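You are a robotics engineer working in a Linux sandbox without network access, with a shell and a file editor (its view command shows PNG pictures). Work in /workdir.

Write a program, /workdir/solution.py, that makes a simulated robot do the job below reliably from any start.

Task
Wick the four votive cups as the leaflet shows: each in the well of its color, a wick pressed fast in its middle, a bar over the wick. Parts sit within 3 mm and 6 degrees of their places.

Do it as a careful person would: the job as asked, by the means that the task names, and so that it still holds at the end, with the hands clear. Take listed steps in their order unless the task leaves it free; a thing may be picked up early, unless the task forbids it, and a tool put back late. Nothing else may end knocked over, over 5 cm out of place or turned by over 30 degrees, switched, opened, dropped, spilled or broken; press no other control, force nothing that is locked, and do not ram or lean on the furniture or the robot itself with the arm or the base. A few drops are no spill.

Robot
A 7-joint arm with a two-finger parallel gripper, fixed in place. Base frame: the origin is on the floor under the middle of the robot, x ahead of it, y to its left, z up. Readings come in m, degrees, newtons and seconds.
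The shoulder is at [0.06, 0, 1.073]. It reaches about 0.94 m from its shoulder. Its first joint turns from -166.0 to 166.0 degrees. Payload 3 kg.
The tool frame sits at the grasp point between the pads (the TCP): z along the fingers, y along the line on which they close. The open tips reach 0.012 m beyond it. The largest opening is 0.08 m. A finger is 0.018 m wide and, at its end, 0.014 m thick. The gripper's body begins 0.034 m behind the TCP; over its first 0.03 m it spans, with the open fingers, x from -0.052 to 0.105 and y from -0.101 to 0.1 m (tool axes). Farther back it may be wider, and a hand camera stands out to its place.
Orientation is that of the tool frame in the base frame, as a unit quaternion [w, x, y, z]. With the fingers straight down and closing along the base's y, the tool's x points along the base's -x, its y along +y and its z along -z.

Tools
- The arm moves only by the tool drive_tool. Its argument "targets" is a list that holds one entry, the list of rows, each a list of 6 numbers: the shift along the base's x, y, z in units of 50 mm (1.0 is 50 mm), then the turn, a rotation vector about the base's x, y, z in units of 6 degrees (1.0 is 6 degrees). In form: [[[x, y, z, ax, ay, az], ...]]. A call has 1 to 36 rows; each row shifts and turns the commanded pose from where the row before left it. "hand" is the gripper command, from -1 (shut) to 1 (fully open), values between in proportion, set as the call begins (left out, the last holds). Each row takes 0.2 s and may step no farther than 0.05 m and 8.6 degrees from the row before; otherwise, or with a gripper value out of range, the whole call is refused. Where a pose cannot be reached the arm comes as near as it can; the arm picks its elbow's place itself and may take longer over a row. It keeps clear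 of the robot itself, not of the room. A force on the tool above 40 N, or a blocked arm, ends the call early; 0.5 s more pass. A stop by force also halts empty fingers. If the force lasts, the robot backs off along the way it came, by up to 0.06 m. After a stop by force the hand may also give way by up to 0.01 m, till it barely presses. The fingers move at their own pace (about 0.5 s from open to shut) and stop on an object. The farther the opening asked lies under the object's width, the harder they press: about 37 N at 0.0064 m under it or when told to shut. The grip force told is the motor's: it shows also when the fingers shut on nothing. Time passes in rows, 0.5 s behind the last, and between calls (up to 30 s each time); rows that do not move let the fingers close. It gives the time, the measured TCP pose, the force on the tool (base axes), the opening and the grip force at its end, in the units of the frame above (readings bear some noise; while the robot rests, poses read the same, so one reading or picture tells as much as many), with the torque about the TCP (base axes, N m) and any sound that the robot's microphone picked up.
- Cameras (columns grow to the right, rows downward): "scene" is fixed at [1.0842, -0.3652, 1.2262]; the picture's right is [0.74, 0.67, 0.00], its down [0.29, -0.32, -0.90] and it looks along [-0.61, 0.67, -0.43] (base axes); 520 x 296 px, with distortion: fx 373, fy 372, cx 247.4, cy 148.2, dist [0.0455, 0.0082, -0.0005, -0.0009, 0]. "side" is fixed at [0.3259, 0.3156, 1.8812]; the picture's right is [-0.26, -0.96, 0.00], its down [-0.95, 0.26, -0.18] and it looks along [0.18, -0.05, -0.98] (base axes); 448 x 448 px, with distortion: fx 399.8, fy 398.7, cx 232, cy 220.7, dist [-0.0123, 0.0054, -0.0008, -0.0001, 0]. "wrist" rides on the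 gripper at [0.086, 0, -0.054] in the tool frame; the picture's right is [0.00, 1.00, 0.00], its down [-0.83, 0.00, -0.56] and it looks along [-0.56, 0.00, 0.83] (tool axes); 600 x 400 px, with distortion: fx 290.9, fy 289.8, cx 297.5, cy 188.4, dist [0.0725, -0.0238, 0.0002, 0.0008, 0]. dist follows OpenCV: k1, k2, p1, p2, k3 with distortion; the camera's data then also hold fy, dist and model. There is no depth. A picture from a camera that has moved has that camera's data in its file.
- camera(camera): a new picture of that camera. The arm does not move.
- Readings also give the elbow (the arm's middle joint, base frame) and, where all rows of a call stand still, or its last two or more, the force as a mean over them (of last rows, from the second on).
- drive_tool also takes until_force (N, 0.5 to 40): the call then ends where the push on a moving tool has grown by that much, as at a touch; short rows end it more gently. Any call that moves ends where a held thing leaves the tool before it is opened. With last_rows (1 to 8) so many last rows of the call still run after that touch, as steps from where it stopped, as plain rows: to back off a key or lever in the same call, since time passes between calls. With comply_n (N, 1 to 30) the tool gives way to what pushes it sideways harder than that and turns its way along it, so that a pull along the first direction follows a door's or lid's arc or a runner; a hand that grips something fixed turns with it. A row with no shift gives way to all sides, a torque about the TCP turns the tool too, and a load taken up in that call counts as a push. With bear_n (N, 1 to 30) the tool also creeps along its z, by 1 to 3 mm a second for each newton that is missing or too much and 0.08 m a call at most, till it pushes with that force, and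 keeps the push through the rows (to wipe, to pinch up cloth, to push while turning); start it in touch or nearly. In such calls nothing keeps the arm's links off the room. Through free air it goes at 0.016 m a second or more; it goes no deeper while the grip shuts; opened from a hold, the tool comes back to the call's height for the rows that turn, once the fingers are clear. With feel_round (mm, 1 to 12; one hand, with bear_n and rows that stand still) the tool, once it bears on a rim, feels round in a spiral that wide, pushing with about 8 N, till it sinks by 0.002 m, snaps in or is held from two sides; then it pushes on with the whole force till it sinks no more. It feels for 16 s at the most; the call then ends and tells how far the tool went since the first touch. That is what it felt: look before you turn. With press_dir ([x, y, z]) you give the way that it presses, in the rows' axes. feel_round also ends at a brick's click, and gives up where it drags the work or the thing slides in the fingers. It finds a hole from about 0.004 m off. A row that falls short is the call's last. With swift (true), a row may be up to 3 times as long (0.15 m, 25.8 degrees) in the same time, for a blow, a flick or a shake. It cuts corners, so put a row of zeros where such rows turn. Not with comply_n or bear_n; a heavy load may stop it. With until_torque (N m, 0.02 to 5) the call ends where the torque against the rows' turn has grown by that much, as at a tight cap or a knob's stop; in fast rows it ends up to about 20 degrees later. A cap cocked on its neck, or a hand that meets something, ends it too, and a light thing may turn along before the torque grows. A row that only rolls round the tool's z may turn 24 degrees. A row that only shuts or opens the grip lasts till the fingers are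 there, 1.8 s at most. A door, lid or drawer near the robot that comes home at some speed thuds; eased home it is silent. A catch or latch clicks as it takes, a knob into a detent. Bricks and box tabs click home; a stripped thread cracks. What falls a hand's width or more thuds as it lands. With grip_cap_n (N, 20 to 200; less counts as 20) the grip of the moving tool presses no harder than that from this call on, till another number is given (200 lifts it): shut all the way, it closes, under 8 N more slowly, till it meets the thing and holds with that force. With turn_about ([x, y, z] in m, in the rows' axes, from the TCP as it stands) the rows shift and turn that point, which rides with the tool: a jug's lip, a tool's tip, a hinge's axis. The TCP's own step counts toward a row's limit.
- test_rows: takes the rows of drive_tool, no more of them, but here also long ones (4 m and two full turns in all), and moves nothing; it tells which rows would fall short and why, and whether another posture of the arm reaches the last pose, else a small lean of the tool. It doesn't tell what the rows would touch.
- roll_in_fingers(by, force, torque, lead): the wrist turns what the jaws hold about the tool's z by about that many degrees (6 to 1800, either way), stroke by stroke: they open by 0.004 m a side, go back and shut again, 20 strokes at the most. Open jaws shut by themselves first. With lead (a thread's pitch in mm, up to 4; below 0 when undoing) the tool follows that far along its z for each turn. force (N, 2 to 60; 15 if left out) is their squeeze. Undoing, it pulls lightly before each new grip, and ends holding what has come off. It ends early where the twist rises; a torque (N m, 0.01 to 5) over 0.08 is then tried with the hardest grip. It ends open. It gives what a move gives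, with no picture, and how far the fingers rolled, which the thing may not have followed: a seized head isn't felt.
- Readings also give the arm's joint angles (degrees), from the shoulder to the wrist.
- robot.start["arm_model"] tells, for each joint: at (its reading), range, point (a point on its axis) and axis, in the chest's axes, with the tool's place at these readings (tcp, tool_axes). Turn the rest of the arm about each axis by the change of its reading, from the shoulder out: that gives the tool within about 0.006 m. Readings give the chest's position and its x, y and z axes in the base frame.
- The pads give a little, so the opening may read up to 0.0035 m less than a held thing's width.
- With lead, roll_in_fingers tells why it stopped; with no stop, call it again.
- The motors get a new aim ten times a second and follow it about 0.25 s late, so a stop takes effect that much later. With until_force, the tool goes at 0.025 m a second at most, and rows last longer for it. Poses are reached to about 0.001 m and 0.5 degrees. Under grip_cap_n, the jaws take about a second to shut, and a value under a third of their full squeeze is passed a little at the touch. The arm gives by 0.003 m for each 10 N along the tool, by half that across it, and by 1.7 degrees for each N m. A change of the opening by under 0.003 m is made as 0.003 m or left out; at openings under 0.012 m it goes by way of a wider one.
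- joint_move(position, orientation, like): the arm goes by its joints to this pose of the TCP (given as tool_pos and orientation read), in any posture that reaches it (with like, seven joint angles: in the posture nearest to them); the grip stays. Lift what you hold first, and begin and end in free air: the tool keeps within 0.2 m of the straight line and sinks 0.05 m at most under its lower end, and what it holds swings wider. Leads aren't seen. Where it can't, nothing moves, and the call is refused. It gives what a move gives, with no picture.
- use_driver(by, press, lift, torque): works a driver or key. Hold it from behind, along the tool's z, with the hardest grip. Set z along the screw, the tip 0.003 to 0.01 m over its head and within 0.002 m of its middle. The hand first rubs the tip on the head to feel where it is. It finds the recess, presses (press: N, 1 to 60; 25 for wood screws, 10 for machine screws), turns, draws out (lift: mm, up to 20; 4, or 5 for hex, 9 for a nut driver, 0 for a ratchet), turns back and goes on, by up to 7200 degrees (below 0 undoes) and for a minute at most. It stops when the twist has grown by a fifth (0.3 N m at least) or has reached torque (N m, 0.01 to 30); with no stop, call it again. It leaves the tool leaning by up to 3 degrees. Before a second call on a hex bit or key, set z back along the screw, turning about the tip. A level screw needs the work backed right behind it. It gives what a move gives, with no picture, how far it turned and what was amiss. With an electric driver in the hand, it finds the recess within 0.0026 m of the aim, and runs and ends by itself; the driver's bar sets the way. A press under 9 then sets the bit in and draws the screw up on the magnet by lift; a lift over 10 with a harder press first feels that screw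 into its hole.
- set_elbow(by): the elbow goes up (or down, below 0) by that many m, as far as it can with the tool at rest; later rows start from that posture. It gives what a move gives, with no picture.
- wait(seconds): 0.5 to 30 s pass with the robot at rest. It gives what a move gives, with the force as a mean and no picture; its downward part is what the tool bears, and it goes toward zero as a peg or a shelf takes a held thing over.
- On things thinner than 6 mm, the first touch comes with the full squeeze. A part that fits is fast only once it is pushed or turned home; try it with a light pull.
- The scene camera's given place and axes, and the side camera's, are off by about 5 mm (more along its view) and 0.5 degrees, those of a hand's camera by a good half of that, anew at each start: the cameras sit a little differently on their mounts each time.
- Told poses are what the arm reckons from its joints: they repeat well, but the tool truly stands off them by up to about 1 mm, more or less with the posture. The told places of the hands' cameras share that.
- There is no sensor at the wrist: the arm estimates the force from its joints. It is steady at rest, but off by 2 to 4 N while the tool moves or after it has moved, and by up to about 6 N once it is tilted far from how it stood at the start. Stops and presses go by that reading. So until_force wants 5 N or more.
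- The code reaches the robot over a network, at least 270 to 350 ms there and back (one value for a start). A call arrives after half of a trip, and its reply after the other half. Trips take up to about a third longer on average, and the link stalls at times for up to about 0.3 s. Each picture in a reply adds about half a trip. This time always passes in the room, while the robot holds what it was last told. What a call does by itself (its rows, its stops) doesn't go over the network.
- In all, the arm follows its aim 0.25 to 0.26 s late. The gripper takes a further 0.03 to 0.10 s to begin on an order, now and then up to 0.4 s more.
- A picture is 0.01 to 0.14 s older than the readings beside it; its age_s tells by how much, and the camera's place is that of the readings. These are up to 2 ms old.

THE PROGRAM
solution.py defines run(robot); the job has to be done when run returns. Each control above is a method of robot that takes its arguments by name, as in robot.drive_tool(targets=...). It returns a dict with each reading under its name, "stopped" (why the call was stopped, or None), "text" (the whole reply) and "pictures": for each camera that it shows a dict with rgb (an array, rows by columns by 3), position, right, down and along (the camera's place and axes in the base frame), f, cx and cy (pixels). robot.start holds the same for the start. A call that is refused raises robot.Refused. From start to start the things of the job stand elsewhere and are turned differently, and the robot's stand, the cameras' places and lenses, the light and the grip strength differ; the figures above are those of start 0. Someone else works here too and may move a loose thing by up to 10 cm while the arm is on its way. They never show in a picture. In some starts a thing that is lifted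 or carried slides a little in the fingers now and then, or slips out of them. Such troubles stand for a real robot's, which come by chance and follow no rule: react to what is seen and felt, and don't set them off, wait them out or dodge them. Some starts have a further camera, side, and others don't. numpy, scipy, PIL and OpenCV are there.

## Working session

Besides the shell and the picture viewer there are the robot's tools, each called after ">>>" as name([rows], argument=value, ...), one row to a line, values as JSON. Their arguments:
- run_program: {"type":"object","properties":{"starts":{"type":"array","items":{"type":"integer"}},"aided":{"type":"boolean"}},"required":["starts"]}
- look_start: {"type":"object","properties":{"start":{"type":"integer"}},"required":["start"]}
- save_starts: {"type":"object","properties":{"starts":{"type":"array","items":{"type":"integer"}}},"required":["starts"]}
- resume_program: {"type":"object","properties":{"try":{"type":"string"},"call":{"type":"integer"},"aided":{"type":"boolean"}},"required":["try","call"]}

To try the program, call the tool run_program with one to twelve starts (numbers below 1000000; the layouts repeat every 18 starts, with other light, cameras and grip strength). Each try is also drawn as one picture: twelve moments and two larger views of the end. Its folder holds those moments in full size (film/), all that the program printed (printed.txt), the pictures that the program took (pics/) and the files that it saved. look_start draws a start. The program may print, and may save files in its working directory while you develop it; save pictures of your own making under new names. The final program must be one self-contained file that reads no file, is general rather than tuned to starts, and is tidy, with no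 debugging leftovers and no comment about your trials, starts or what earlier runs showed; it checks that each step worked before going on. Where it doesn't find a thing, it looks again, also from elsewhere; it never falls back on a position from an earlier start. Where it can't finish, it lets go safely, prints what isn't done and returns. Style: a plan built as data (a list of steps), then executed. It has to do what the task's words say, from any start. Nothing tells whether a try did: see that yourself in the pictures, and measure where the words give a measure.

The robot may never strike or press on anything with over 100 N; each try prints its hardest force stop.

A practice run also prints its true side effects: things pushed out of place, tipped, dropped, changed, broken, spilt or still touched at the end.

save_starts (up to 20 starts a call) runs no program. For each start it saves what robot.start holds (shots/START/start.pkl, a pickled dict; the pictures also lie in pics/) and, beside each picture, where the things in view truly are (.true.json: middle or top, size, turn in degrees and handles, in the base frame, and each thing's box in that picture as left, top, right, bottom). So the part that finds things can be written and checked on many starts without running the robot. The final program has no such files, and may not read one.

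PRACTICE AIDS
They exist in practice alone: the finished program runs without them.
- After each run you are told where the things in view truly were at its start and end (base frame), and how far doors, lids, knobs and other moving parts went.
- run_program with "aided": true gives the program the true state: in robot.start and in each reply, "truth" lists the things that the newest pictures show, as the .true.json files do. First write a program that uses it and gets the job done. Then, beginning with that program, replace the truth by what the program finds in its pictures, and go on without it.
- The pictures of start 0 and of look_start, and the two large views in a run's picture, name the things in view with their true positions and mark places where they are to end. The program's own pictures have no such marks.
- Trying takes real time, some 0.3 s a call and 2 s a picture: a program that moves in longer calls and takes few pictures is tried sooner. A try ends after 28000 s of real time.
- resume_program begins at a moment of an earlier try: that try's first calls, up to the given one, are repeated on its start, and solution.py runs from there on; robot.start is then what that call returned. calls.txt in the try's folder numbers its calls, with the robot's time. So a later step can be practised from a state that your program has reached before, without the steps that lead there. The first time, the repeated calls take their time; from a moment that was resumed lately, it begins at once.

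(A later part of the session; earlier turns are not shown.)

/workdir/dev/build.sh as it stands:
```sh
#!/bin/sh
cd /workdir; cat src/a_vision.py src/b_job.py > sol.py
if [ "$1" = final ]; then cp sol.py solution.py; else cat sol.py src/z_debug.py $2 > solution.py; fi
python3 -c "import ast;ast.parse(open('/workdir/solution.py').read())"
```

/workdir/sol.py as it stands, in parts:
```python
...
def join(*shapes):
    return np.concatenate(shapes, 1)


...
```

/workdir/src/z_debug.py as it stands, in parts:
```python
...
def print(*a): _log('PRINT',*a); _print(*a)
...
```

```bash
cd /workdir; sed -n 161,215p runs/060_start257/out.txt | cut -c1-230; cat runs/060_start257/printed.txt | tail -5
```

```text
 343.4 #203 > fix_wick blue
 343.4 #203   > approach <wick  [0.4077 0.6804 0.74   0.    ] l0 p0 s0.92 m0> <g 100+0 t0+0 h(0, 0, 0.067) w0.0024>
 346.4 #205     m wick q0.76 d [ 0.1 -0.7  0.   0.   0.1 -0.3] tool [  1.5   0.3 167.2] err [-0.2 -0.3  0. ] tilt 0
 349.3 #207     m wick q0.79 d [ 0.3  1.2  0.   0.  -0.   0.2] tool [  0.1  -1.3 101.8] err [0.2 0.9 0. ] tilt 0
 354.4 #210     m wick q0.84 d [-0.1  0.3  0.   0.  -0.1  0.2] tool [ 0.7 -0.2 67.2] err [0.1 1.2 0. ] tilt 0
 354.4 #210   < approach -> True
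 358.0 #212   = pick_up <wick  [0.4081 0.6812 0.74   0.    ] l0 p0 s0.92 m0> <g 100+0 t0+0 h(0, 0, 0.067) w0.0024> -> True
 365.5 #215   m plate q0.92 d [ 0.1  0.1 -0.   0.   0.   0. ] tool [-10.6 -43.6 129.8] err [-0.2  1.   0.2] tilt 0
 365.5 #215   > line_up  0.0002
 365.5 #216     m wick q0.68 d [ 0.4  0.9 -3.1  0.   0.   0.1] tool [-0.  -0.9 70.1] err [ 0.2  2.1 -2. ] tilt 0
 365.5 #216     m rim q0.93 d [ 0.   0.4  0.1  0.  -0.  -0. ] tool [ 1.3 -0.7 86. ] err [0.4 0.8 0.1] tilt 0
 367.8 #217     miss [1.3  0.17] False
 367.8 #218     m wick q0.73 d [ 0.3  0.9 -2.6  0.  -0.   0.2] tool [-0.2 -0.9 69.7] err [ 0.2  2.1 -1.7] tilt 0
 367.8 #218     m rim q0.95 d [ 0.   0.3 -0.   0.  -0.  -0. ] tool [ 0.3 -0.9 86. ] err [ 0.4  0.6 -0. ] tilt 0
 367.8 #218     miss [ 0.52 -0.09] True
 367.8 #218   < line_up -> [ 0.1262  0.5671  0.8203  0.     -0.0355  0.1746]
 376.1 #222   > make_fast blue
 378.3 #224     m plate q0.88 d [ 0.1 -0.  -0.2  0.   0.   0. ] tool [-10.4 -43.4 125.3] err [-0.1  0.9 -0. ] tilt 0
 382.9 #228     > wick_offset blue (,)
 382.9 #228       m rim q0.92 d [ 0.1  0.4 -0.1  0.  -0.   0. ] tool [-0.3 40.1 68.3] err [ 0.5  0.7 -0.1] tilt 0
 382.9 #228       m rim q0.88 d [-0.2  0.5 -0.1  0.  -0.1 -0.1] tool [  0.5 -40.1  67.3] err [ 0.2  0.8 -0.1] tilt 0
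 382.9 #228     < wick_offset -> [-0.0004 -0.0005  0.    ]
 385.1 #230     m rim q0.94 d [ 0.1  0.5 -0.1  0.  -0.  -0. ] tool [ 0.6 -0.2 56.4] err [ 0.5  0.8 -0.1] tilt 0
 392.4 #234     m rim q0.91 d [ 0.   0.4 -0.1  0.  -0.   0. ] tool [ 0.9 -1.3 36.6] err [ 0.4  0.7 -0.1] tilt 0
 392.4 #236     m rim q0.93 d [ 0.   0.2 -0.2  0.  -0.   0. ] tool [ 1.  -1.2 40.6] err [ 0.4  0.5 -0.2] tilt 0
 394.7 #237     miss [-0.35 -0.56] False
 394.7 #238     m rim q0.91 d [ 0.   0.1 -0.2  0.  -0.   0. ] tool [ 1.  -1.2 40.6] err [ 0.4  0.5 -0.2] tilt 0
 396.5 #239     miss [-0.32 -0.58] False
 396.5 #240     m rim q0.87 d [ 0.3  0.3 -0.1  0.  -0.   0. ] tool [ 0.6 -0.3 40.7] err [ 0.7  0.6 -0.1] tilt 0
 396.5 #240     miss [-0.27  0.34] True
 405.2 #245     m rim q0.91 d [ 0.   0.4 -0.1  0.  -0.   0. ] tool [ 0.9 -1.3 36.6] err [ 0.4  0.7 -0.1] tilt 0
 405.2 #246     PULL {"c": "blue", "depth": 1, "seen": false, "z": 0.752, "wz": 0.762, "tilt": 0, "hand": [-0.18, 0.14], "op": 0.0013, "F": [1.3, 0.5, 0.3, 2.0, -3.3], "quick": false}
 413.9 #251     m rim q0.91 d [ 0.   0.4 -0.1  0.  -0.   0. ] tool [ 0.9 -1.3 36.6] err [ 0.4  0.7 -0.1] tilt 0
 413.9 #252     PULL {"c": "blue", "depth": 1, "seen": false, "z": 0.752, "wz": 0.762, "tilt": 0, "hand": [-0.18, 0.14], "op": 0.0013, "F": [-0.6, -0.7, 0.8, 2.4, -2.0], "quick": false}
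 424.3 #258     m rim q0.91 d [ 0.   0.4 -0.1  0.  -0.   0. ] tool [ 0.9 -1.3 36.6] err [ 0.4  0.7 -0.1] tilt 0
 424.3 #259     PULL {"c": "blue", "depth": 2, "seen": false, "z": 0.752, "wz": 0.76, "tilt": 0, "hand": [-0.18, 0.14], "op": 0.0013, "F": [0.2, 0.4, -0.7, 2.0, 2.8, -5.9], "quick": false}
 428.4 #261   < make_fast -> False
 428.4 #261   > make_fast blue
 430.4 #263     m plate q0.88 d [ 0.  -0.1  0.1 -0.   0.   0. ] tool [-11.7 -42.2 124.7] err [-0.1  0.9  0. ] tilt 0
 434.9 #267     > wick_offset blue (,)
 434.9 #267       m rim q0.90 d [-0.2  0.6 -0.2  0.  -0.1 -0. ] tool [-0.  39.6 68.2] err [ 0.2  0.9 -0.2] tilt 0
 434.9 #267       m rim q0.88 d [ 0.1  0.6 -0.   0.  -0.1 -0. ] tool [ -0.3 -39.4  67.8] err [ 0.5  0.9 -0. ] tilt 0
 434.9 #267     < wick_offset -> [ 0.0002 -0.0005  0.    ]
 437.1 #269     m rim q0.96 d [ 0.   0.9 -0.   0.  -0.   0.1] tool [-0.3 -0.6 56.6] err [ 0.4  1.2 -0. ] tilt 0
 444.8 #273     m rim q0.87 d [ 0.3  0.5 -0.2  0.  -0.   0.1] tool [ 0.5 -0.2 37.6] err [ 0.7  0.7 -0.2] tilt 0
 444.8 #275     m rim q0.93 d [ 0.2  0.5 -0.2  0.  -0.   0. ] tool [ 0.5 -0.1 40.8] err [ 0.6  0.8 -0.2] tilt 0
 444.8 #275     miss [-0.03  0.05] True
 454.0 #280     m rim q0.87 d [ 0.3  0.5 -0.2  0.  -0.   0.1] tool [ 0.5 -0.2 37.6] err [ 0.7  0.7 -0.2] tilt 0
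 454.0 #281     PULL {"c": "blue", "depth": 1, "seen": false, "z": 0.752, "wz": 0.762, "tilt": 0, "hand": [0.11, -0.23], "op": 0.0013, "F": [0.2, 0.1, 1.3, 2.0, -3.6], "quick": false}
 462.7 #286     m rim q0.87 d [ 0.3  0.5 -0.2  0.  -0.   0.1] tool [ 0.5 -0.2 37.6] err [-0.3  0.7 -0.2] tilt 0
 462.7 #287     PULL {"c": "blue", "depth": 1, "seen": false, "z": 0.752, "wz": 0.762, "tilt": 0, "hand": [0.11, -0.23], "op": 0.0013, "F": [0.8, 0.6, 1.0, 1.8, -3.9], "quick": false}
 473.0 #293     m rim q0.87 d [ 0.3  0.5 -0.2  0.  -0.   0.1] tool [ 0.5 -0.2 37.6] err [-0.3  0.7 -0.2] tilt 0
 473.0 #294     PULL {"c": "blue", "depth": 2, "seen": true, "z": 0.756, "wz": 0.762, "tilt": 0, "hand": [0.11, -0.23], "op": 0.0013, "F": [0.3, 0.0, 0.1, 2.5, 2.6, -6.6], "quick": false}
 477.0 #296   < make_fast -> True
 477.0 #296 > fix_wick red
All four cups are wicked.
```

```bash
cd /workdir; cp src/a_vision.py dev/a_vision_v12.py; cp src/b_job.py dev/b_job_v12.py; sh dev/build.sh final; wc -l solution.py; python3 -m pyflakes solution.py 2>&1 | head; grep -n "open(\|pickle\|truth" solution.py
```

```text
1748 solution.py
python3.13: No module named pyflakes
```

>>> run_program(starts=[300,301,302,303,304,305,306,307,308,309,310,311])

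```text
start 300: the program ran to its end; ended at 726 s after 453 calls; force stops 0; side effects: none; picture: runs/061_start300/film.png
truly, at the start (base frame, m): pouring plate middle [0.016, 0.619, 0.75], turned -79.0 degrees; white votive cup middle [-0.274, 0.671, 0.766], turned 142.0 degrees; votive wick middle [0.156, 0.679, 0.777], turned 160.0 degrees; centering bar middle [0.273, 0.581, 0.747], turned -15.0 degrees; green votive cup middle [-0.153, 0.484, 0.766], turned 32.0 degrees; votive wick middle [0.261, 0.635, 0.777], turned 6.0 degrees; centering bar middle [0.251, 0.496, 0.747], turned 56.0 degrees; blue votive cup middle [-0.309, 0.47, 0.766], turned -48.0 degrees; votive wick middle [0.317, 0.661, 0.777], turned 14.0 degrees; centering bar middle [0.345, 0.546, 0.747], turned 102.0 degrees; red votive cup middle [-0.169, 0.577, 0.766], turned -145.0 degrees; votive wick middle [0.362, 0.657, 0.777], turned -164.0 degrees; centering bar middle [0.438, 0.592, 0.747], turned 46.0 degrees
truly, at the end (base frame, m): pouring plate middle [0.016, 0.619, 0.75], turned -79.0 degrees; white votive cup middle [0.004, 0.747, 0.778], turned 33.0 degrees; votive wick middle [0.005, 0.748, 0.795], turned 71.0 degrees; centering bar middle [0.035, 0.58, 0.806], turned 11.0 degrees; green votive cup middle [0.021, 0.664, 0.778], turned -130.0 degrees; votive wick middle [0.021, 0.664, 0.795], turned -49.0 degrees; centering bar middle [0.021, 0.664, 0.806], turned 11.0 degrees; blue votive cup middle [0.036, 0.579, 0.778], turned -167.0 degrees; votive wick middle [0.053, 0.494, 0.795], turned -49.0 degrees; centering bar middle [0.054, 0.495, 0.806], turned 11.0 degrees; red votive cup middle [0.053, 0.494, 0.778], turned 116.0 degrees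; votive wick middle [0.036, 0.579, 0.795], turned -168.0 degrees; centering bar middle [0.004, 0.747, 0.806], turned 11.0 degrees
truly, parts that move: blue mailer right inner wall turns from 90 (shut) to 0 (open) degrees: 0 at the start, 0 to 0 on the way, 0 at the end
All four cups are wicked.

start 301: the program ran to its end; ended at 1147 s after 713 calls; force stops 0; side effects: none; picture: runs/061_start301/film.png
truly, at the start (base frame, m): pouring plate middle [0.431, 0.484, 0.75], turned 46.0 degrees; white votive cup middle [0.168, 0.582, 0.766], turned -126.0 degrees; votive wick middle [0.69, 0.404, 0.777], turned 168.0 degrees; centering bar middle [0.506, 0.363, 0.747], turned 65.0 degrees; green votive cup middle [0.248, 0.5, 0.766], turned -122.0 degrees; votive wick middle [0.739, 0.222, 0.777], turned -13.0 degrees; centering bar middle [0.743, 0.372, 0.747], turned -162.0 degrees; blue votive cup middle [0.381, 0.763, 0.766], turned 67.0 degrees; votive wick middle [0.631, 0.27, 0.777], turned -73.0 degrees; centering bar middle [0.625, 0.121, 0.747], turned 78.0 degrees; red votive cup middle [0.286, 0.645, 0.766], turned -47.0 degrees; votive wick middle [0.722, 0.114, 0.777], turned -175.0 degrees; centering bar middle [0.773, 0.152, 0.747], turned 175.0 degrees
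truly, at the end (base frame, m): pouring plate middle [0.431, 0.484, 0.75], turned 46.0 degrees; white votive cup middle [0.333, 0.401, 0.778], turned -70.0 degrees; votive wick middle [0.392, 0.462, 0.796], turned -104.0 degrees; centering bar middle [0.452, 0.524, 0.806], turned 135.0 degrees; green votive cup middle [0.392, 0.461, 0.778], turned 34.0 degrees; votive wick middle [0.452, 0.524, 0.796], turned 76.0 degrees; centering bar middle [0.332, 0.4, 0.806], turned -44.0 degrees; blue votive cup middle [0.453, 0.524, 0.778], turned -135.0 degrees; votive wick middle [0.332, 0.401, 0.795], turned 16.0 degrees; centering bar middle [0.512, 0.585, 0.806], turned -44.0 degrees; red votive cup middle [0.512, 0.585, 0.778], turned 19.0 degrees; votive wick middle [0.512, 0.585, 0.795], turned 17.0 degrees; centering bar middle [0.392, 0.462, 0.806], turned -44.0 degrees
truly, parts that move: blue mailer right inner wall turns from 90 (shut) to 0 (open) degrees: 0 at the start, 0 to 0 on the way, 0 at the end
wick in the blue cup: the wick slipped out of the fingers
bar on the white cup: the bar does not sit in its place
bar on the green cup: the bar slipped out of the fingers
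All four cups are wicked.

start 302: the program ran to its end; ended at 809 s after 485 calls; force stops 0; side effects: none; picture: runs/061_start302/film.png
truly, at the start (base frame, m): pouring plate middle [0.314, 0.509, 0.75], turned -94.0 degrees; white votive cup middle [0.055, 0.381, 0.766], turned -141.0 degrees; votive wick middle [0.479, 0.561, 0.777], turned -14.0 degrees; centering bar middle [0.466, 0.478, 0.747], turned -43.0 degrees; green votive cup middle [0.126, 0.502, 0.766], turned -54.0 degrees; votive wick middle [0.518, 0.601, 0.777], turned -11.0 degrees; centering bar middle [0.593, 0.514, 0.747], turned 83.0 degrees; blue votive cup middle [-0.115, 0.622, 0.766], turned 120.0 degrees; votive wick middle [0.607, 0.696, 0.777], turned -14.0 degrees; centering bar middle [0.548, 0.409, 0.747], turned 85.0 degrees; red votive cup middle [-0.06, 0.371, 0.766], turned -66.0 degrees; votive wick middle [0.718, 0.456, 0.777], turned 4.0 degrees; centering bar middle [0.639, 0.372, 0.747], turned 51.0 degrees
truly, at the end (base frame, m): pouring plate middle [0.314, 0.509, 0.75], turned -94.0 degrees; white votive cup middle [0.335, 0.636, 0.778], turned 124.0 degrees; votive wick middle [0.334, 0.636, 0.795], turned -65.0 degrees; centering bar middle [0.316, 0.38, 0.806], turned 175.0 degrees; green votive cup middle [0.329, 0.551, 0.778], turned -138.0 degrees; votive wick middle [0.329, 0.551, 0.796], turned -65.0 degrees; centering bar middle [0.33, 0.551, 0.806], turned -3.0 degrees; blue votive cup middle [0.323, 0.465, 0.778], turned 6.0 degrees; votive wick middle [0.315, 0.38, 0.796], turned 55.0 degrees; centering bar middle [0.323, 0.465, 0.806], turned -5.0 degrees; red votive cup middle [0.315, 0.38, 0.778], turned 179.0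 degrees; votive wick middle [0.322, 0.464, 0.795], turned -67.0 degrees; centering bar middle [0.335, 0.636, 0.806], turned -5.0 degrees
truly, parts that move: blue mailer right inner wall turns from 90 (shut) to 0 (open) degrees: 0 at the start, 0 to 0 on the way, 0 at the end
All four cups are wicked.

start 303: the program ran to its end; ended at 920 s after 565 calls; force stops 0; side effects: none; picture: runs/061_start303/film.png
truly, at the start (base frame, m): pouring plate middle [0.232, 0.592, 0.75], turned -4.0 degrees; white votive cup middle [0.232, 0.45, 0.766], turned -153.0 degrees; votive wick middle [0.452, 0.592, 0.777], turned -13.0 degrees; centering bar middle [0.318, 0.74, 0.747], turned 49.0 degrees; green votive cup middle [-0.201, 0.566, 0.766], turned 82.0 degrees; votive wick middle [0.498, 0.616, 0.777], turned 16.0 degrees; centering bar middle [0.518, 0.549, 0.747], turned 121.0 degrees; blue votive cup middle [-0.076, 0.729, 0.766], turned 24.0 degrees; votive wick middle [0.608, 0.652, 0.777], turned -11.0 degrees; centering bar middle [0.54, 0.435, 0.747], turned 88.0 degrees; red votive cup middle [0.117, 0.429, 0.766], turned 116.0 degrees; votive wick middle [0.653, 0.628, 0.777], turned -140.0 degrees; centering bar middle [0.645, 0.471, 0.747], turned 131.0 degrees
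truly, at the end (base frame, m): pouring plate middle [0.232, 0.591, 0.75], turned -4.0 degrees; white votive cup middle [0.104, 0.613, 0.778], turned -137.0 degrees; votive wick middle [0.19, 0.606, 0.795], turned 26.0 degrees; centering bar middle [0.362, 0.593, 0.806], turned 86.0 degrees; green votive cup middle [0.19, 0.607, 0.778], turned 60.0 degrees; votive wick middle [0.104, 0.613, 0.796], turned 25.0 degrees; centering bar middle [0.19, 0.606, 0.806], turned 86.0 degrees; blue votive cup middle [0.276, 0.599, 0.778], turned 10.0 degrees; votive wick middle [0.275, 0.599, 0.796], turned 26.0 degrees; centering bar middle [0.105, 0.613, 0.806], turned 86.0 degrees; red votive cup middle [0.361, 0.594, 0.778], turned 122.0 degrees; votive wick middle [0.361, 0.593, 0.796], turned -34.0 degrees; centering bar middle [0.275, 0.599, 0.806], turned -94.0 degrees
truly, parts that move: blue mailer right inner wall turns from 90 (shut) to 0 (open) degrees: 0 at the start, 0 to 0 on the way, 0 at the end
All four cups are wicked.

start 304: the program ran to its end; ended at 687 s after 430 calls; force stops 0; side effects: none; picture: runs/061_start304/film.png
truly, at the start (base frame, m): pouring plate middle [0.029, 0.636, 0.75], turned -20.0 degrees; white votive cup middle [-0.184, 0.426, 0.766], turned -134.0 degrees; votive wick middle [0.292, 0.631, 0.777], turned -153.0 degrees; centering bar middle [0.317, 0.711, 0.747], turned 36.0 degrees; green votive cup middle [0.182, 0.433, 0.766], turned -7.0 degrees; votive wick middle [0.336, 0.575, 0.777], turned 2.0 degrees; centering bar middle [0.318, 0.517, 0.747], turned 19.0 degrees; blue votive cup middle [-0.07, 0.46, 0.766], turned 106.0 degrees; votive wick middle [0.438, 0.498, 0.777], turned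 -75.0 degrees; centering bar middle [0.34, 0.431, 0.747], turned 116.0 degrees; red votive cup middle [-0.336, 0.619, 0.766], turned -125.0 degrees; votive wick middle [0.436, 0.629, 0.777], turned 145.0 degrees; centering bar middle [0.42, 0.429, 0.747], turned 89.0 degrees
truly, at the end (base frame, m): pouring plate middle [0.029, 0.636, 0.75], turned -20.0 degrees; white votive cup middle [-0.089, 0.69, 0.778], turned 175.0 degrees; votive wick middle [-0.007, 0.662, 0.796], turned -169.0 degrees; centering bar middle [-0.089, 0.69, 0.806], turned 71.0 degrees; green votive cup middle [-0.007, 0.662, 0.778], turned -6.0 degrees; votive wick middle [0.073, 0.632, 0.795], turned 10.0 degrees; centering bar middle [0.154, 0.603, 0.806], turned -110.0 degrees; blue votive cup middle [0.074, 0.632, 0.778], turned 66.0 degrees; votive wick middle [-0.089, 0.69, 0.795], turned -50.0 degrees; centering bar middle [0.073, 0.632, 0.806], turned 70.0 degrees; red votive cup middle [0.155, 0.603, 0.778], turned -175.0 degrees; votive wick middle [0.154, 0.603, 0.796], turned 130.0 degrees; centering bar middle [-0.008, 0.662, 0.806], turned 70.0 degrees; leaflet middle [-0.048, 0.86, 0.873], turned 0.0 degrees
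truly, parts that move: blue mailer right inner wall turns from 90 (shut) to 0 (open) degrees: 0 at the start, 0 to 0 on the way, 0 at the end
All four cups are wicked.

start 305: the program ran to its end; ended at 790 s after 505 calls; force stops 0; side effects: none; picture: runs/061_start305/film.png
truly, at the start (base frame, m): pouring plate middle [0.188, 0.715, 0.75], turned -5.0 degrees; white votive cup middle [0.026, 0.554, 0.766], turned -26.0 degrees; votive wick middle [0.344, 0.601, 0.777], turned 6.0 degrees; centering bar middle [0.325, 0.501, 0.747], turned -173.0 degrees; green votive cup middle [0.166, 0.536, 0.766], turned -82.0 degrees; votive wick middle [0.398, 0.744, 0.777], turned -20.0 degrees; centering bar middle [0.466, 0.584, 0.747], turned 122.0 degrees; blue votive cup middle [-0.067, 0.758, 0.766], turned -103.0 degrees; votive wick middle [0.444, 0.764, 0.777], turned 19.0 degrees; centering bar middle [0.472, 0.478, 0.747], turned 100.0 degrees; red votive cup middle [-0.2, 0.47, 0.766], turned -63.0 degrees; votive wick middle [0.489, 0.736, 0.777], turned -83.0 degrees; centering bar middle [0.532, 0.548, 0.747], turned 88.0 degrees
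truly, at the end (base frame, m): pouring plate middle [0.188, 0.715, 0.75], turned -5.0 degrees; white votive cup middle [0.059, 0.737, 0.778], turned 29.0 degrees; votive wick middle [0.06, 0.737, 0.795], turned 26.0 degrees; centering bar middle [0.06, 0.737, 0.806], turned -95.0 degrees; green votive cup middle [0.146, 0.73, 0.778], turned -77.0 degrees; votive wick middle [0.147, 0.73, 0.796], turned 25.0 degrees; centering bar middle [0.231, 0.723, 0.806], turned 85.0 degrees; blue votive cup middle [0.231, 0.724, 0.778], turned -39.0 degrees; votive wick middle [0.318, 0.717, 0.795], turned 85.0 degrees; centering bar middle [0.146, 0.73, 0.806], turned 86.0 degrees; red votive cup middle [0.318, 0.717, 0.778], turned -98.0 degrees; votive wick middle [0.231, 0.723, 0.795], turned -35.0 degrees; centering bar middle [0.318, 0.716, 0.806], turned 85.0 degrees
truly, parts that move: blue mailer right inner wall turns from 90 (shut) to 0 (open) degrees: 0 at the start, 0 to 0 on the way, 0 at the end
All four cups are wicked.

start 306: the program ran to its end; ended at 1069 s after 650 calls; force stops 0; side effects: none; picture: runs/061_start306/film.png
truly, at the start (base frame, m): pouring plate middle [0.602, 0.407, 0.75], turned 94.0 degrees; white votive cup middle [0.293, 0.68, 0.766], turned 23.0 degrees; votive wick middle [0.762, 0.277, 0.777], turned -44.0 degrees; centering bar middle [0.657, 0.154, 0.747], turned 17.0 degrees; green votive cup middle [0.422, 0.274, 0.766], turned -146.0 degrees; votive wick middle [0.798, 0.257, 0.777], turned -55.0 degrees; centering bar middle [0.862, 0.343, 0.747], turned 164.0 degrees; blue votive cup middle [0.44, 0.625, 0.766], turned -111.0 degrees; votive wick middle [0.838, 0.134, 0.777], turned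 -11.0 degrees; centering bar middle [0.725, 0.007, 0.747], turned 51.0 degrees; red votive cup middle [0.284, 0.474, 0.766], turned -29.0 degrees; votive wick middle [0.801, 0.091, 0.777], turned -57.0 degrees; centering bar middle [0.689, 0.107, 0.747], turned 54.0 degrees
truly, at the end (base frame, m): pouring plate middle [0.602, 0.407, 0.75], turned 94.0 degrees; white votive cup middle [0.599, 0.277, 0.778], turned -44.0 degrees; votive wick middle [0.581, 0.533, 0.796], turned -55.0 degrees; centering bar middle [0.587, 0.449, 0.806], turned 4.0 degrees; green votive cup middle [0.593, 0.363, 0.778], turned 177.0 degrees; votive wick middle [0.587, 0.449, 0.796], turned -56.0 degrees; centering bar middle [0.581, 0.534, 0.806], turned 4.0 degrees; blue votive cup middle [0.586, 0.449, 0.778], turned -166.0 degrees; votive wick middle [0.599, 0.277, 0.795], turned 4.0 degrees; centering bar middle [0.599, 0.278, 0.806], turned 3.0 degrees; red votive cup middle [0.581, 0.534, 0.778], turned -86.0 degrees; votive wick middle [0.593, 0.362, 0.795], turned -55.0 degrees; centering bar middle [0.593, 0.363, 0.806], turned 4.0 degrees
truly, parts that move: blue mailer right inner wall turns from 90 (shut) to 0 (open) degrees: 0 at the start, 0 to 0 on the way, 0 at the end; blue mailer right lid wing turns from 90 (shut) to 0 (open) degrees: 0 at the start, 0 to 0 on the way, 0 at the end
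bar on the red cup: the bar slipped out of the fingers
bar on the red cup: the bar slipped out of the fingers
All four cups are wicked.

start 307: the program ran to its end; ended at 925 s after 584 calls; force stops 0; side effects: none; picture: runs/061_start307/film.png
truly, at the start (base frame, m): pouring plate middle [0.224, 0.479, 0.75], turned -130.0 degrees; white votive cup middle [0.128, 0.672, 0.766], turned -86.0 degrees; votive wick middle [0.578, 0.399, 0.777], turned -22.0 degrees; centering bar middle [0.453, 0.48, 0.747], turned -45.0 degrees; green votive cup middle [0.154, 0.803, 0.766], turned -5.0 degrees; votive wick middle [0.625, 0.368, 0.777], turned -28.0 degrees; centering bar middle [0.722, 0.366, 0.747], turned 42.0 degrees; blue votive cup middle [-0.039, 0.611, 0.766], turned -92.0 degrees; votive wick middle [0.593, 0.172, 0.777], turned -70.0 degrees; centering bar middle [0.425, 0.089, 0.747], turned 67.0 degrees; red votive cup middle [0.072, 0.534, 0.766], turned -33.0 degrees; votive wick middle [0.518, 0.182, 0.777], turned -34.0 degrees; centering bar middle [0.446, 0.202, 0.747], turned 10.0 degrees; leaflet middle [0.463, 0.701, 0.873], turned -36.0 degrees
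truly, at the end (base frame, m): pouring plate middle [0.224, 0.479, 0.75], turned -130.0 degrees; white votive cup middle [0.315, 0.572, 0.778], turned -25.0 degrees; votive wick middle [0.151, 0.371, 0.795], turned 80.0 degrees; centering bar middle [0.151, 0.371, 0.806], turned -39.0 degrees; green votive cup middle [0.261, 0.505, 0.778], turned 66.0 degrees; votive wick middle [0.205, 0.439, 0.795], turned 81.0 degrees; centering bar middle [0.315, 0.571, 0.806], turned 141.0 degrees; blue votive cup middle [0.205, 0.438, 0.778], turned -51.0 degrees; votive wick middle [0.261, 0.505, 0.795], turned 80.0 degrees; centering bar middle [0.205, 0.438, 0.806], turned 138.0 degrees; red votive cup middle [0.151, 0.372, 0.778], turned 38.0 degrees; votive wick middle [0.315, 0.571, 0.795], turned 79.0 degrees; centering bar middle [0.262, 0.505, 0.806], turned 139.0 degrees; leaflet middle [0.463, 0.701, 0.873], turned -36.0 degrees
truly, parts that move: blue mailer right inner wall turns from 90 (shut) to 0 (open) degrees: 0 at the start, 0 to 0 on the way, 0 at the end
All four cups are wicked.

start 308: the program ran to its end; ended at 744 s after 465 calls; force stops 0; side effects: none; picture: runs/061_start308/film.png
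truly, at the start (base frame, m): pouring plate middle [0.31, 0.586, 0.75], turned -139.0 degrees; white votive cup middle [0.185, 0.658, 0.766], turned -85.0 degrees; votive wick middle [0.48, 0.448, 0.777], turned 171.0 degrees; centering bar middle [0.407, 0.47, 0.747], turned 150.0 degrees; green votive cup middle [0.11, 0.576, 0.766], turned 19.0 degrees; votive wick middle [0.541, 0.441, 0.777], turned 87.0 degrees; centering bar middle [0.617, 0.508, 0.747], turned -142.0 degrees; blue votive cup middle [0.028, 0.644, 0.766], turned 163.0 degrees; votive wick middle [0.721, 0.342, 0.777], turned -60.0 degrees; centering bar middle [0.67, 0.463, 0.747], turned -103.0 degrees; red votive cup middle [0.109, 0.736, 0.766], turned 79.0 degrees; votive wick middle [0.693, 0.29, 0.777], turned -7.0 degrees; centering bar middle [0.518, 0.128, 0.747], turned 28.0 degrees
truly, at the end (base frame, m): pouring plate middle [0.31, 0.586, 0.75], turned -139.0 degrees; white votive cup middle [0.415, 0.662, 0.778], turned -33.0 degrees; votive wick middle [0.35, 0.606, 0.796], turned -109.0 degrees; centering bar middle [0.221, 0.492, 0.806], turned 131.0 degrees; green votive cup middle [0.35, 0.606, 0.778], turned 30.0 degrees; votive wick middle [0.415, 0.662, 0.796], turned -168.0 degrees; centering bar middle [0.349, 0.606, 0.806], turned -49.0 degrees; blue votive cup middle [0.285, 0.548, 0.778], turned -154.0 degrees; votive wick middle [0.285, 0.548, 0.796], turned 54.0 degrees; centering bar middle [0.285, 0.548, 0.806], turned -49.0 degrees; red votive cup middle [0.221, 0.492, 0.778], turned 120.0 degrees; votive wick middle [0.221, 0.492, 0.795], turned 131.0 degrees; centering bar middle [0.415, 0.662, 0.806], turned 132.0 degrees
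truly, parts that move: blue mailer right inner wall turns from 90 (shut) to 0 (open) degrees: 0 at the start, 0 to 0 on the way, 0 at the end
All four cups are wicked.

start 309: the program ran to its end; ended at 830 s after 543 calls; force stops 0; side effects: none; picture: runs/061_start309/film.png
truly, at the start (base frame, m): pouring plate middle [0.444, 0.598, 0.75], turned 124.0 degrees; white votive cup middle [0.101, 0.637, 0.766], turned -91.0 degrees; votive wick middle [0.569, 0.375, 0.777], turned 154.0 degrees; centering bar middle [0.429, 0.342, 0.747], turned -171.0 degrees; green votive cup middle [0.254, 0.508, 0.766], turned -152.0 degrees; votive wick middle [0.693, 0.447, 0.777], turned -36.0 degrees; centering bar middle [0.666, 0.337, 0.747], turned -168.0 degrees; blue votive cup middle [0.228, 0.752, 0.766], turned -94.0 degrees; votive wick middle [0.741, 0.241, 0.777], turned -167.0 degrees; centering bar middle [0.66, 0.198, 0.747], turned -142.0 degrees; red votive cup middle [0.356, 0.409, 0.766], turned -79.0 degrees; votive wick middle [0.815, 0.212, 0.777], turned -158.0 degrees; centering bar middle [0.793, 0.305, 0.747], turned 82.0 degrees
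truly, at the end (base frame, m): pouring plate middle [0.444, 0.598, 0.75], turned 124.0 degrees; white votive cup middle [0.505, 0.484, 0.778], turned -148.0 degrees; votive wick middle [0.505, 0.484, 0.795], turned 154.0 degrees; centering bar middle [0.409, 0.628, 0.806], turned -146.0 degrees; green votive cup middle [0.457, 0.555, 0.778], turned 169.0 degrees; votive wick middle [0.457, 0.555, 0.796], turned -27.0 degrees; centering bar middle [0.504, 0.484, 0.806], turned -147.0 degrees; blue votive cup middle [0.41, 0.627, 0.778], turned -140.0 degrees; votive wick middle [0.41, 0.627, 0.796], turned -145.0 degrees; centering bar middle [0.457, 0.554, 0.806], turned -145.0 degrees; red votive cup middle [0.363, 0.699, 0.778], turned -106.0 degrees; votive wick middle [0.363, 0.698, 0.795], turned -147.0 degrees; centering bar middle [0.363, 0.698, 0.806], turned 36.0 degrees
truly, parts that move: blue mailer right inner wall turns from 90 (shut) to 0 (open) degrees: 0 at the start, 0 to 0 on the way, 0 at the end
green cup: the cup slipped out of the fingers
All four cups are wicked.

start 310: the program ran to its end; ended at 839 s after 533 calls; force stops 0; side effects: none; picture: runs/061_start310/film.png
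truly, at the start (base frame, m): pouring plate middle [0.011, 0.654, 0.75], turned 1.0 degrees; white votive cup middle [-0.153, 0.51, 0.766], turned 112.0 degrees; votive wick middle [0.274, 0.728, 0.777], turned 17.0 degrees; centering bar middle [0.361, 0.532, 0.747], turned 109.0 degrees; green votive cup middle [0.26, 0.593, 0.766], turned -113.0 degrees; votive wick middle [0.299, 0.528, 0.777], turned -14.0 degrees; centering bar middle [0.389, 0.724, 0.747], turned 25.0 degrees; blue votive cup middle [-0.057, 0.419, 0.766], turned 61.0 degrees; votive wick middle [0.439, 0.579, 0.777], turned 26.0 degrees; centering bar middle [0.433, 0.412, 0.747], turned 128.0 degrees; red votive cup middle [0.099, 0.507, 0.766], turned -19.0 degrees; votive wick middle [0.533, 0.517, 0.777], turned 75.0 degrees; centering bar middle [0.543, 0.405, 0.747], turned 93.0 degrees
truly, at the end (base frame, m): pouring plate middle [0.011, 0.654, 0.75], turned 1.0 degrees; white votive cup middle [-0.117, 0.664, 0.778], turned 93.0 degrees; votive wick middle [-0.031, 0.665, 0.796], turned 31.0 degrees; centering bar middle [-0.117, 0.664, 0.806], turned 91.0 degrees; green votive cup middle [-0.032, 0.665, 0.778], turned 8.0 degrees; votive wick middle [-0.118, 0.664, 0.796], turned 31.0 degrees; centering bar middle [0.139, 0.668, 0.806], turned 91.0 degrees; blue votive cup middle [0.054, 0.666, 0.778], turned 42.0 degrees; votive wick middle [0.054, 0.665, 0.795], turned 30.0 degrees; centering bar middle [0.054, 0.666, 0.806], turned 90.0 degrees; red votive cup middle [0.14, 0.668, 0.778], turned -18.0 degrees; votive wick middle [0.139, 0.668, 0.796], turned 91.0 degrees; centering bar middle [-0.031, 0.665, 0.806], turned 90.0 degrees
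truly, parts that move: blue mailer right inner wall turns from 90 (shut) to 0 (open) degrees: 0 at the start, 0 to 0 on the way, 0 at the end
All four cups are wicked.

start 311: the program ran to its end; ended at 898 s after 568 calls; force stops 0; side effects: none; picture: runs/061_start311/film.png
truly, at the start (base frame, m): pouring plate middle [0.165, 0.588, 0.75], turned -165.0 degrees; white votive cup middle [-0.24, 0.633, 0.766], turned 113.0 degrees; votive wick middle [0.309, 0.722, 0.777], turned -15.0 degrees; centering bar middle [0.415, 0.502, 0.747], turned 90.0 degrees; green votive cup middle [-0.125, 0.729, 0.766], turned -5.0 degrees; votive wick middle [0.408, 0.68, 0.777], turned 7.0 degrees; centering bar middle [0.473, 0.764, 0.747], turned -55.0 degrees; blue votive cup middle [-0.302, 0.519, 0.766], turned 59.0 degrees; votive wick middle [0.408, 0.642, 0.777], turned -3.0 degrees; centering bar middle [0.468, 0.554, 0.747], turned -66.0 degrees; red votive cup middle [-0.085, 0.543, 0.766], turned -169.0 degrees; votive wick middle [0.455, 0.657, 0.777], turned -35.0 degrees; centering bar middle [0.518, 0.46, 0.747], turned 110.0 degrees
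truly, at the end (base frame, m): pouring plate middle [0.165, 0.588, 0.75], turned -165.0 degrees; white votive cup middle [0.293, 0.609, 0.778], turned 97.0 degrees; votive wick middle [0.292, 0.608, 0.796], turned 46.0 degrees; centering bar middle [0.209, 0.587, 0.806], turned 103.0 degrees; green votive cup middle [0.209, 0.588, 0.778], turned 10.0 degrees; votive wick middle [0.126, 0.566, 0.795], turned -17.0 degrees; centering bar middle [0.042, 0.543, 0.806], turned -73.0 degrees; blue votive cup middle [0.127, 0.566, 0.778], turned 44.0 degrees; votive wick middle [0.043, 0.542, 0.795], turned -77.0 degrees; centering bar middle [0.126, 0.566, 0.806], turned -75.0 degrees; red votive cup middle [0.043, 0.543, 0.778], turned -165.0 degrees; votive wick middle [0.209, 0.587, 0.795], turned 48.0 degrees; centering bar middle [0.292, 0.609, 0.806], turned 105.0 degrees
truly, parts that move: blue mailer right inner wall turns from 90 (shut) to 0 (open) degrees: 0 at the start, 0 to 0 on the way, 0 at the end
All four cups are wicked.
```

```bash
cd /workdir; ls runs/061_start301; ls runs/061_start301/film; cat runs/061_start301/printed.txt; head -c 600 runs/061_start301/calls.txt; grep -h "heard\|thud" runs/061_start3*/calls.txt | head -20
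```

```text
calls.txt
film
film.png
pics
printed.txt
solution.py
00_0s.png
01_54s.png
02_94s.png
03_140s.png
04_208s.png
05_292s.png
06_363s.png
07_501s.png
08_689s.png
09_850s.png
10_995s.png
11_1147s.png
wick in the blue cup: the wick slipped out of the fingers
bar on the white cup: the bar does not sit in its place
bar on the green cup: the bar slipped out of the fingers
All four cups are wicked.
1 2.5 s drive_tool
2 2.8 s camera
3 5.4 s drive_tool
4 5.8 s camera
5 8.5 s drive_tool
6 8.8 s camera
7 11.6 s drive_tool
8 11.9 s camera
9 16.8 s drive_tool
10 17.1 s camera
11 19.5 s drive_tool
12 19.9 s camera
13 28.4 s drive_tool
14 28.8 s camera
15 33.0 s drive_tool
16 33.4 s camera
17 37.5 s drive_tool
18 37.9 s camera
19 42.1 s drive_tool
20 42.4 s camera
21 53.6 s drive_tool
22 53.9 s camera
23 56.4 s drive_tool
24 56.8 s camera
25 58.2 s drive_tool
26 61.7 s drive_tool
27 62.1 s camera
28 64.0 s drive_tool
29 65.4 s drive_tool
30 69.1 s drive_tool
31 71.5 s drive_tool
32 71.8 s camera
```

View /workdir/runs/061_start301/film.png

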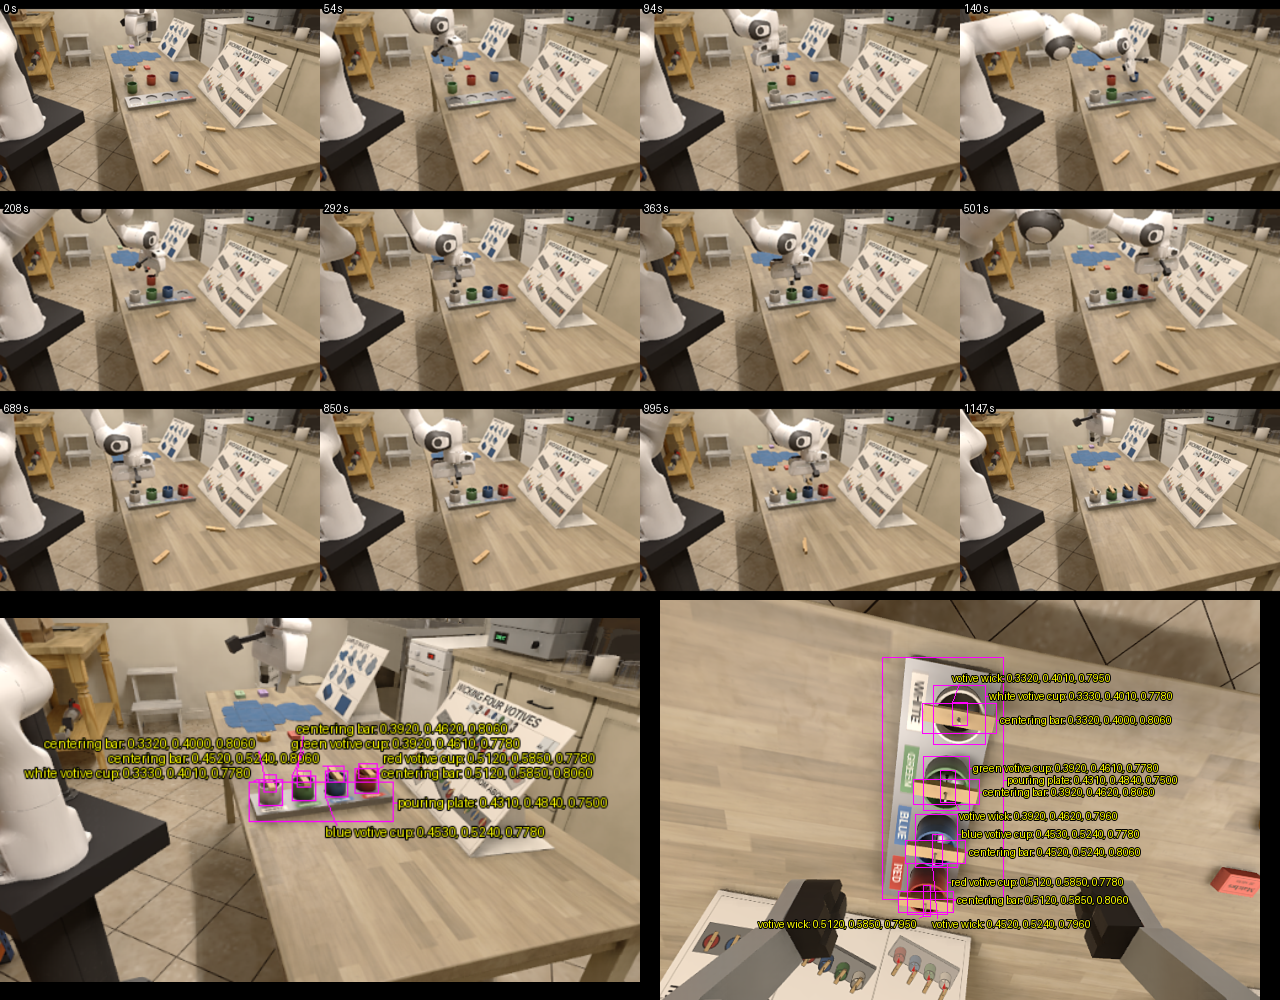

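```bash
cd /workdir; cat > dev/t61.py <<'E'
import glob,json,sys,collections,numpy as np
R=[]
for run in ('054','056','059','060'):
  for d in sorted(glob.glob(f'runs/{run}_*')):
    s=int(d.split('start')[1]); P={}; S={}
    for l in open(d+'/out.txt'):
        if ' PULL ' in l: r=json.loads(l.split(' PULL ')[1]); P.setdefault(r['c'],[]).append(r)
        if ' SLID ' in l: r=json.loads(l.split(' SLID ')[1]); S.setdefault(r['c'],[]).append(r)
    try: T={t[0]:t for t in map(json.loads,open(d+'/trials.txt'))}
    except Exception: T={}
    for c,t in T.items():
        if not t[2]: continue
        p=P.get(c,[None])[-1]
        R.append(dict(run=run,s=s,c=c,ok=t[1],p=p,n=len(P.get(c,[])),wz=t[5][3][2],off=np.round(np.subtract(t[5][3],t[5][1])[:2]*1000),sl=S.get(c,[None])[-1]))
def tab(name,key):
    D=collections.defaultdict(list)
    for r in R: D[str(key(r))].append(r['ok'])
    print(name,' | '.join('%s: %d/%d'%(k,sum(v),len(v)) for k,v in sorted(D.items())))
tab('run',lambda r:r['run'])
tab('depth',lambda r:r['p'] and (r['p']['depth'],r['p']['seen']))
tab('pulls',lambda r:r['n'])
tab('wz',lambda r:r['wz'])
tab('press',lambda r:r['p'] and r['p']['seen'] and round(sum(r['p']['F'][:-1])))
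for r in R:
    if not r['ok']: print(r)
A=[p for run in ('054','056','059','060') for d in glob.glob(f'runs/{run}_*') for l in open(d+'/out.txt') if ' PULL ' in l for p in [json.loads(l.split(' PULL ')[1])]]
for dep in (1,2): x=[p['seen'] for p in A if p['depth']==dep]; print('depth',dep,sum(x),len(x))
E
python3 dev/t61.py
```

```text
run 054: 45/46 | 056: 48/48 | 059: 30/31 | 060: 47/48
depth (1, True): 164/165 | (2, True): 1/2 | None: 5/6
pulls 0: 5/6 | 1: 113/113 | 10: 1/1 | 13: 3/3 | 2: 29/29 | 20: 1/1 | 28: 1/1 | 3: 3/3 | 4: 11/11 | 6: 1/2 | 7: 1/2 | 8: 1/1
wz 0.795: 105/105 | 0.796: 65/68
press 0: 2/2 | 1: 7/7 | 2: 34/34 | 3: 61/62 | 4: 48/48 | 5: 10/10 | 6: 2/3 | 7: 1/1 | None: 5/6
{'run': '054', 's': 152, 'c': 'red', 'ok': False, 'p': {'c': 'red', 'depth': 1, 'seen': True, 'z': 0.755, 'wz': 0.761, 'tilt': 0, 'hand': [0.04, -0.16], 'op': 0.0014, 'F': [0.1, 0.3, 0.1, 2.2, -3.6], 'quick': False}, 'n': 7, 'wz': 0.796, 'off': array([1., 0.]), 'sl': {'c': 'red', 'inside': 0.0035, 'n': 519, 'miss': [-0.45, 0.18], 'bar': [[0.174, 0.683, 0.806], 0, 0.2], 'text': []}}
{'run': '059', 's': 254, 'c': 'green', 'ok': False, 'p': None, 'n': 0, 'wz': 0.796, 'off': array([1., 0.]), 'sl': {'c': 'green', 'inside': 'plain', 'n': 370, 'miss': [0.26, 0.82], 'bar': [[0.349, 0.605, 0.806], 0, -0.3], 'text': []}}
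{'run': '060', 's': 257, 'c': 'blue', 'ok': False, 'p': {'c': 'blue', 'depth': 2, 'seen': True, 'z': 0.756, 'wz': 0.762, 'tilt': 0, 'hand': [0.11, -0.23], 'op': 0.0013, 'F': [0.3, 0.0, 0.1, 2.5, 2.6, -6.6], 'quick': False}, 'n': 6, 'wz': 0.796, 'off': array([ 1., -1.]), 'sl': {'c': 'blue', 'inside': 'plain', 'n': 442, 'miss': [0.17, -0.34], 'bar': [[0.127, 0.566, 0.806], 0, 0.2], 'text': []}}
depth 1 181 307
depth 2 2 50
```

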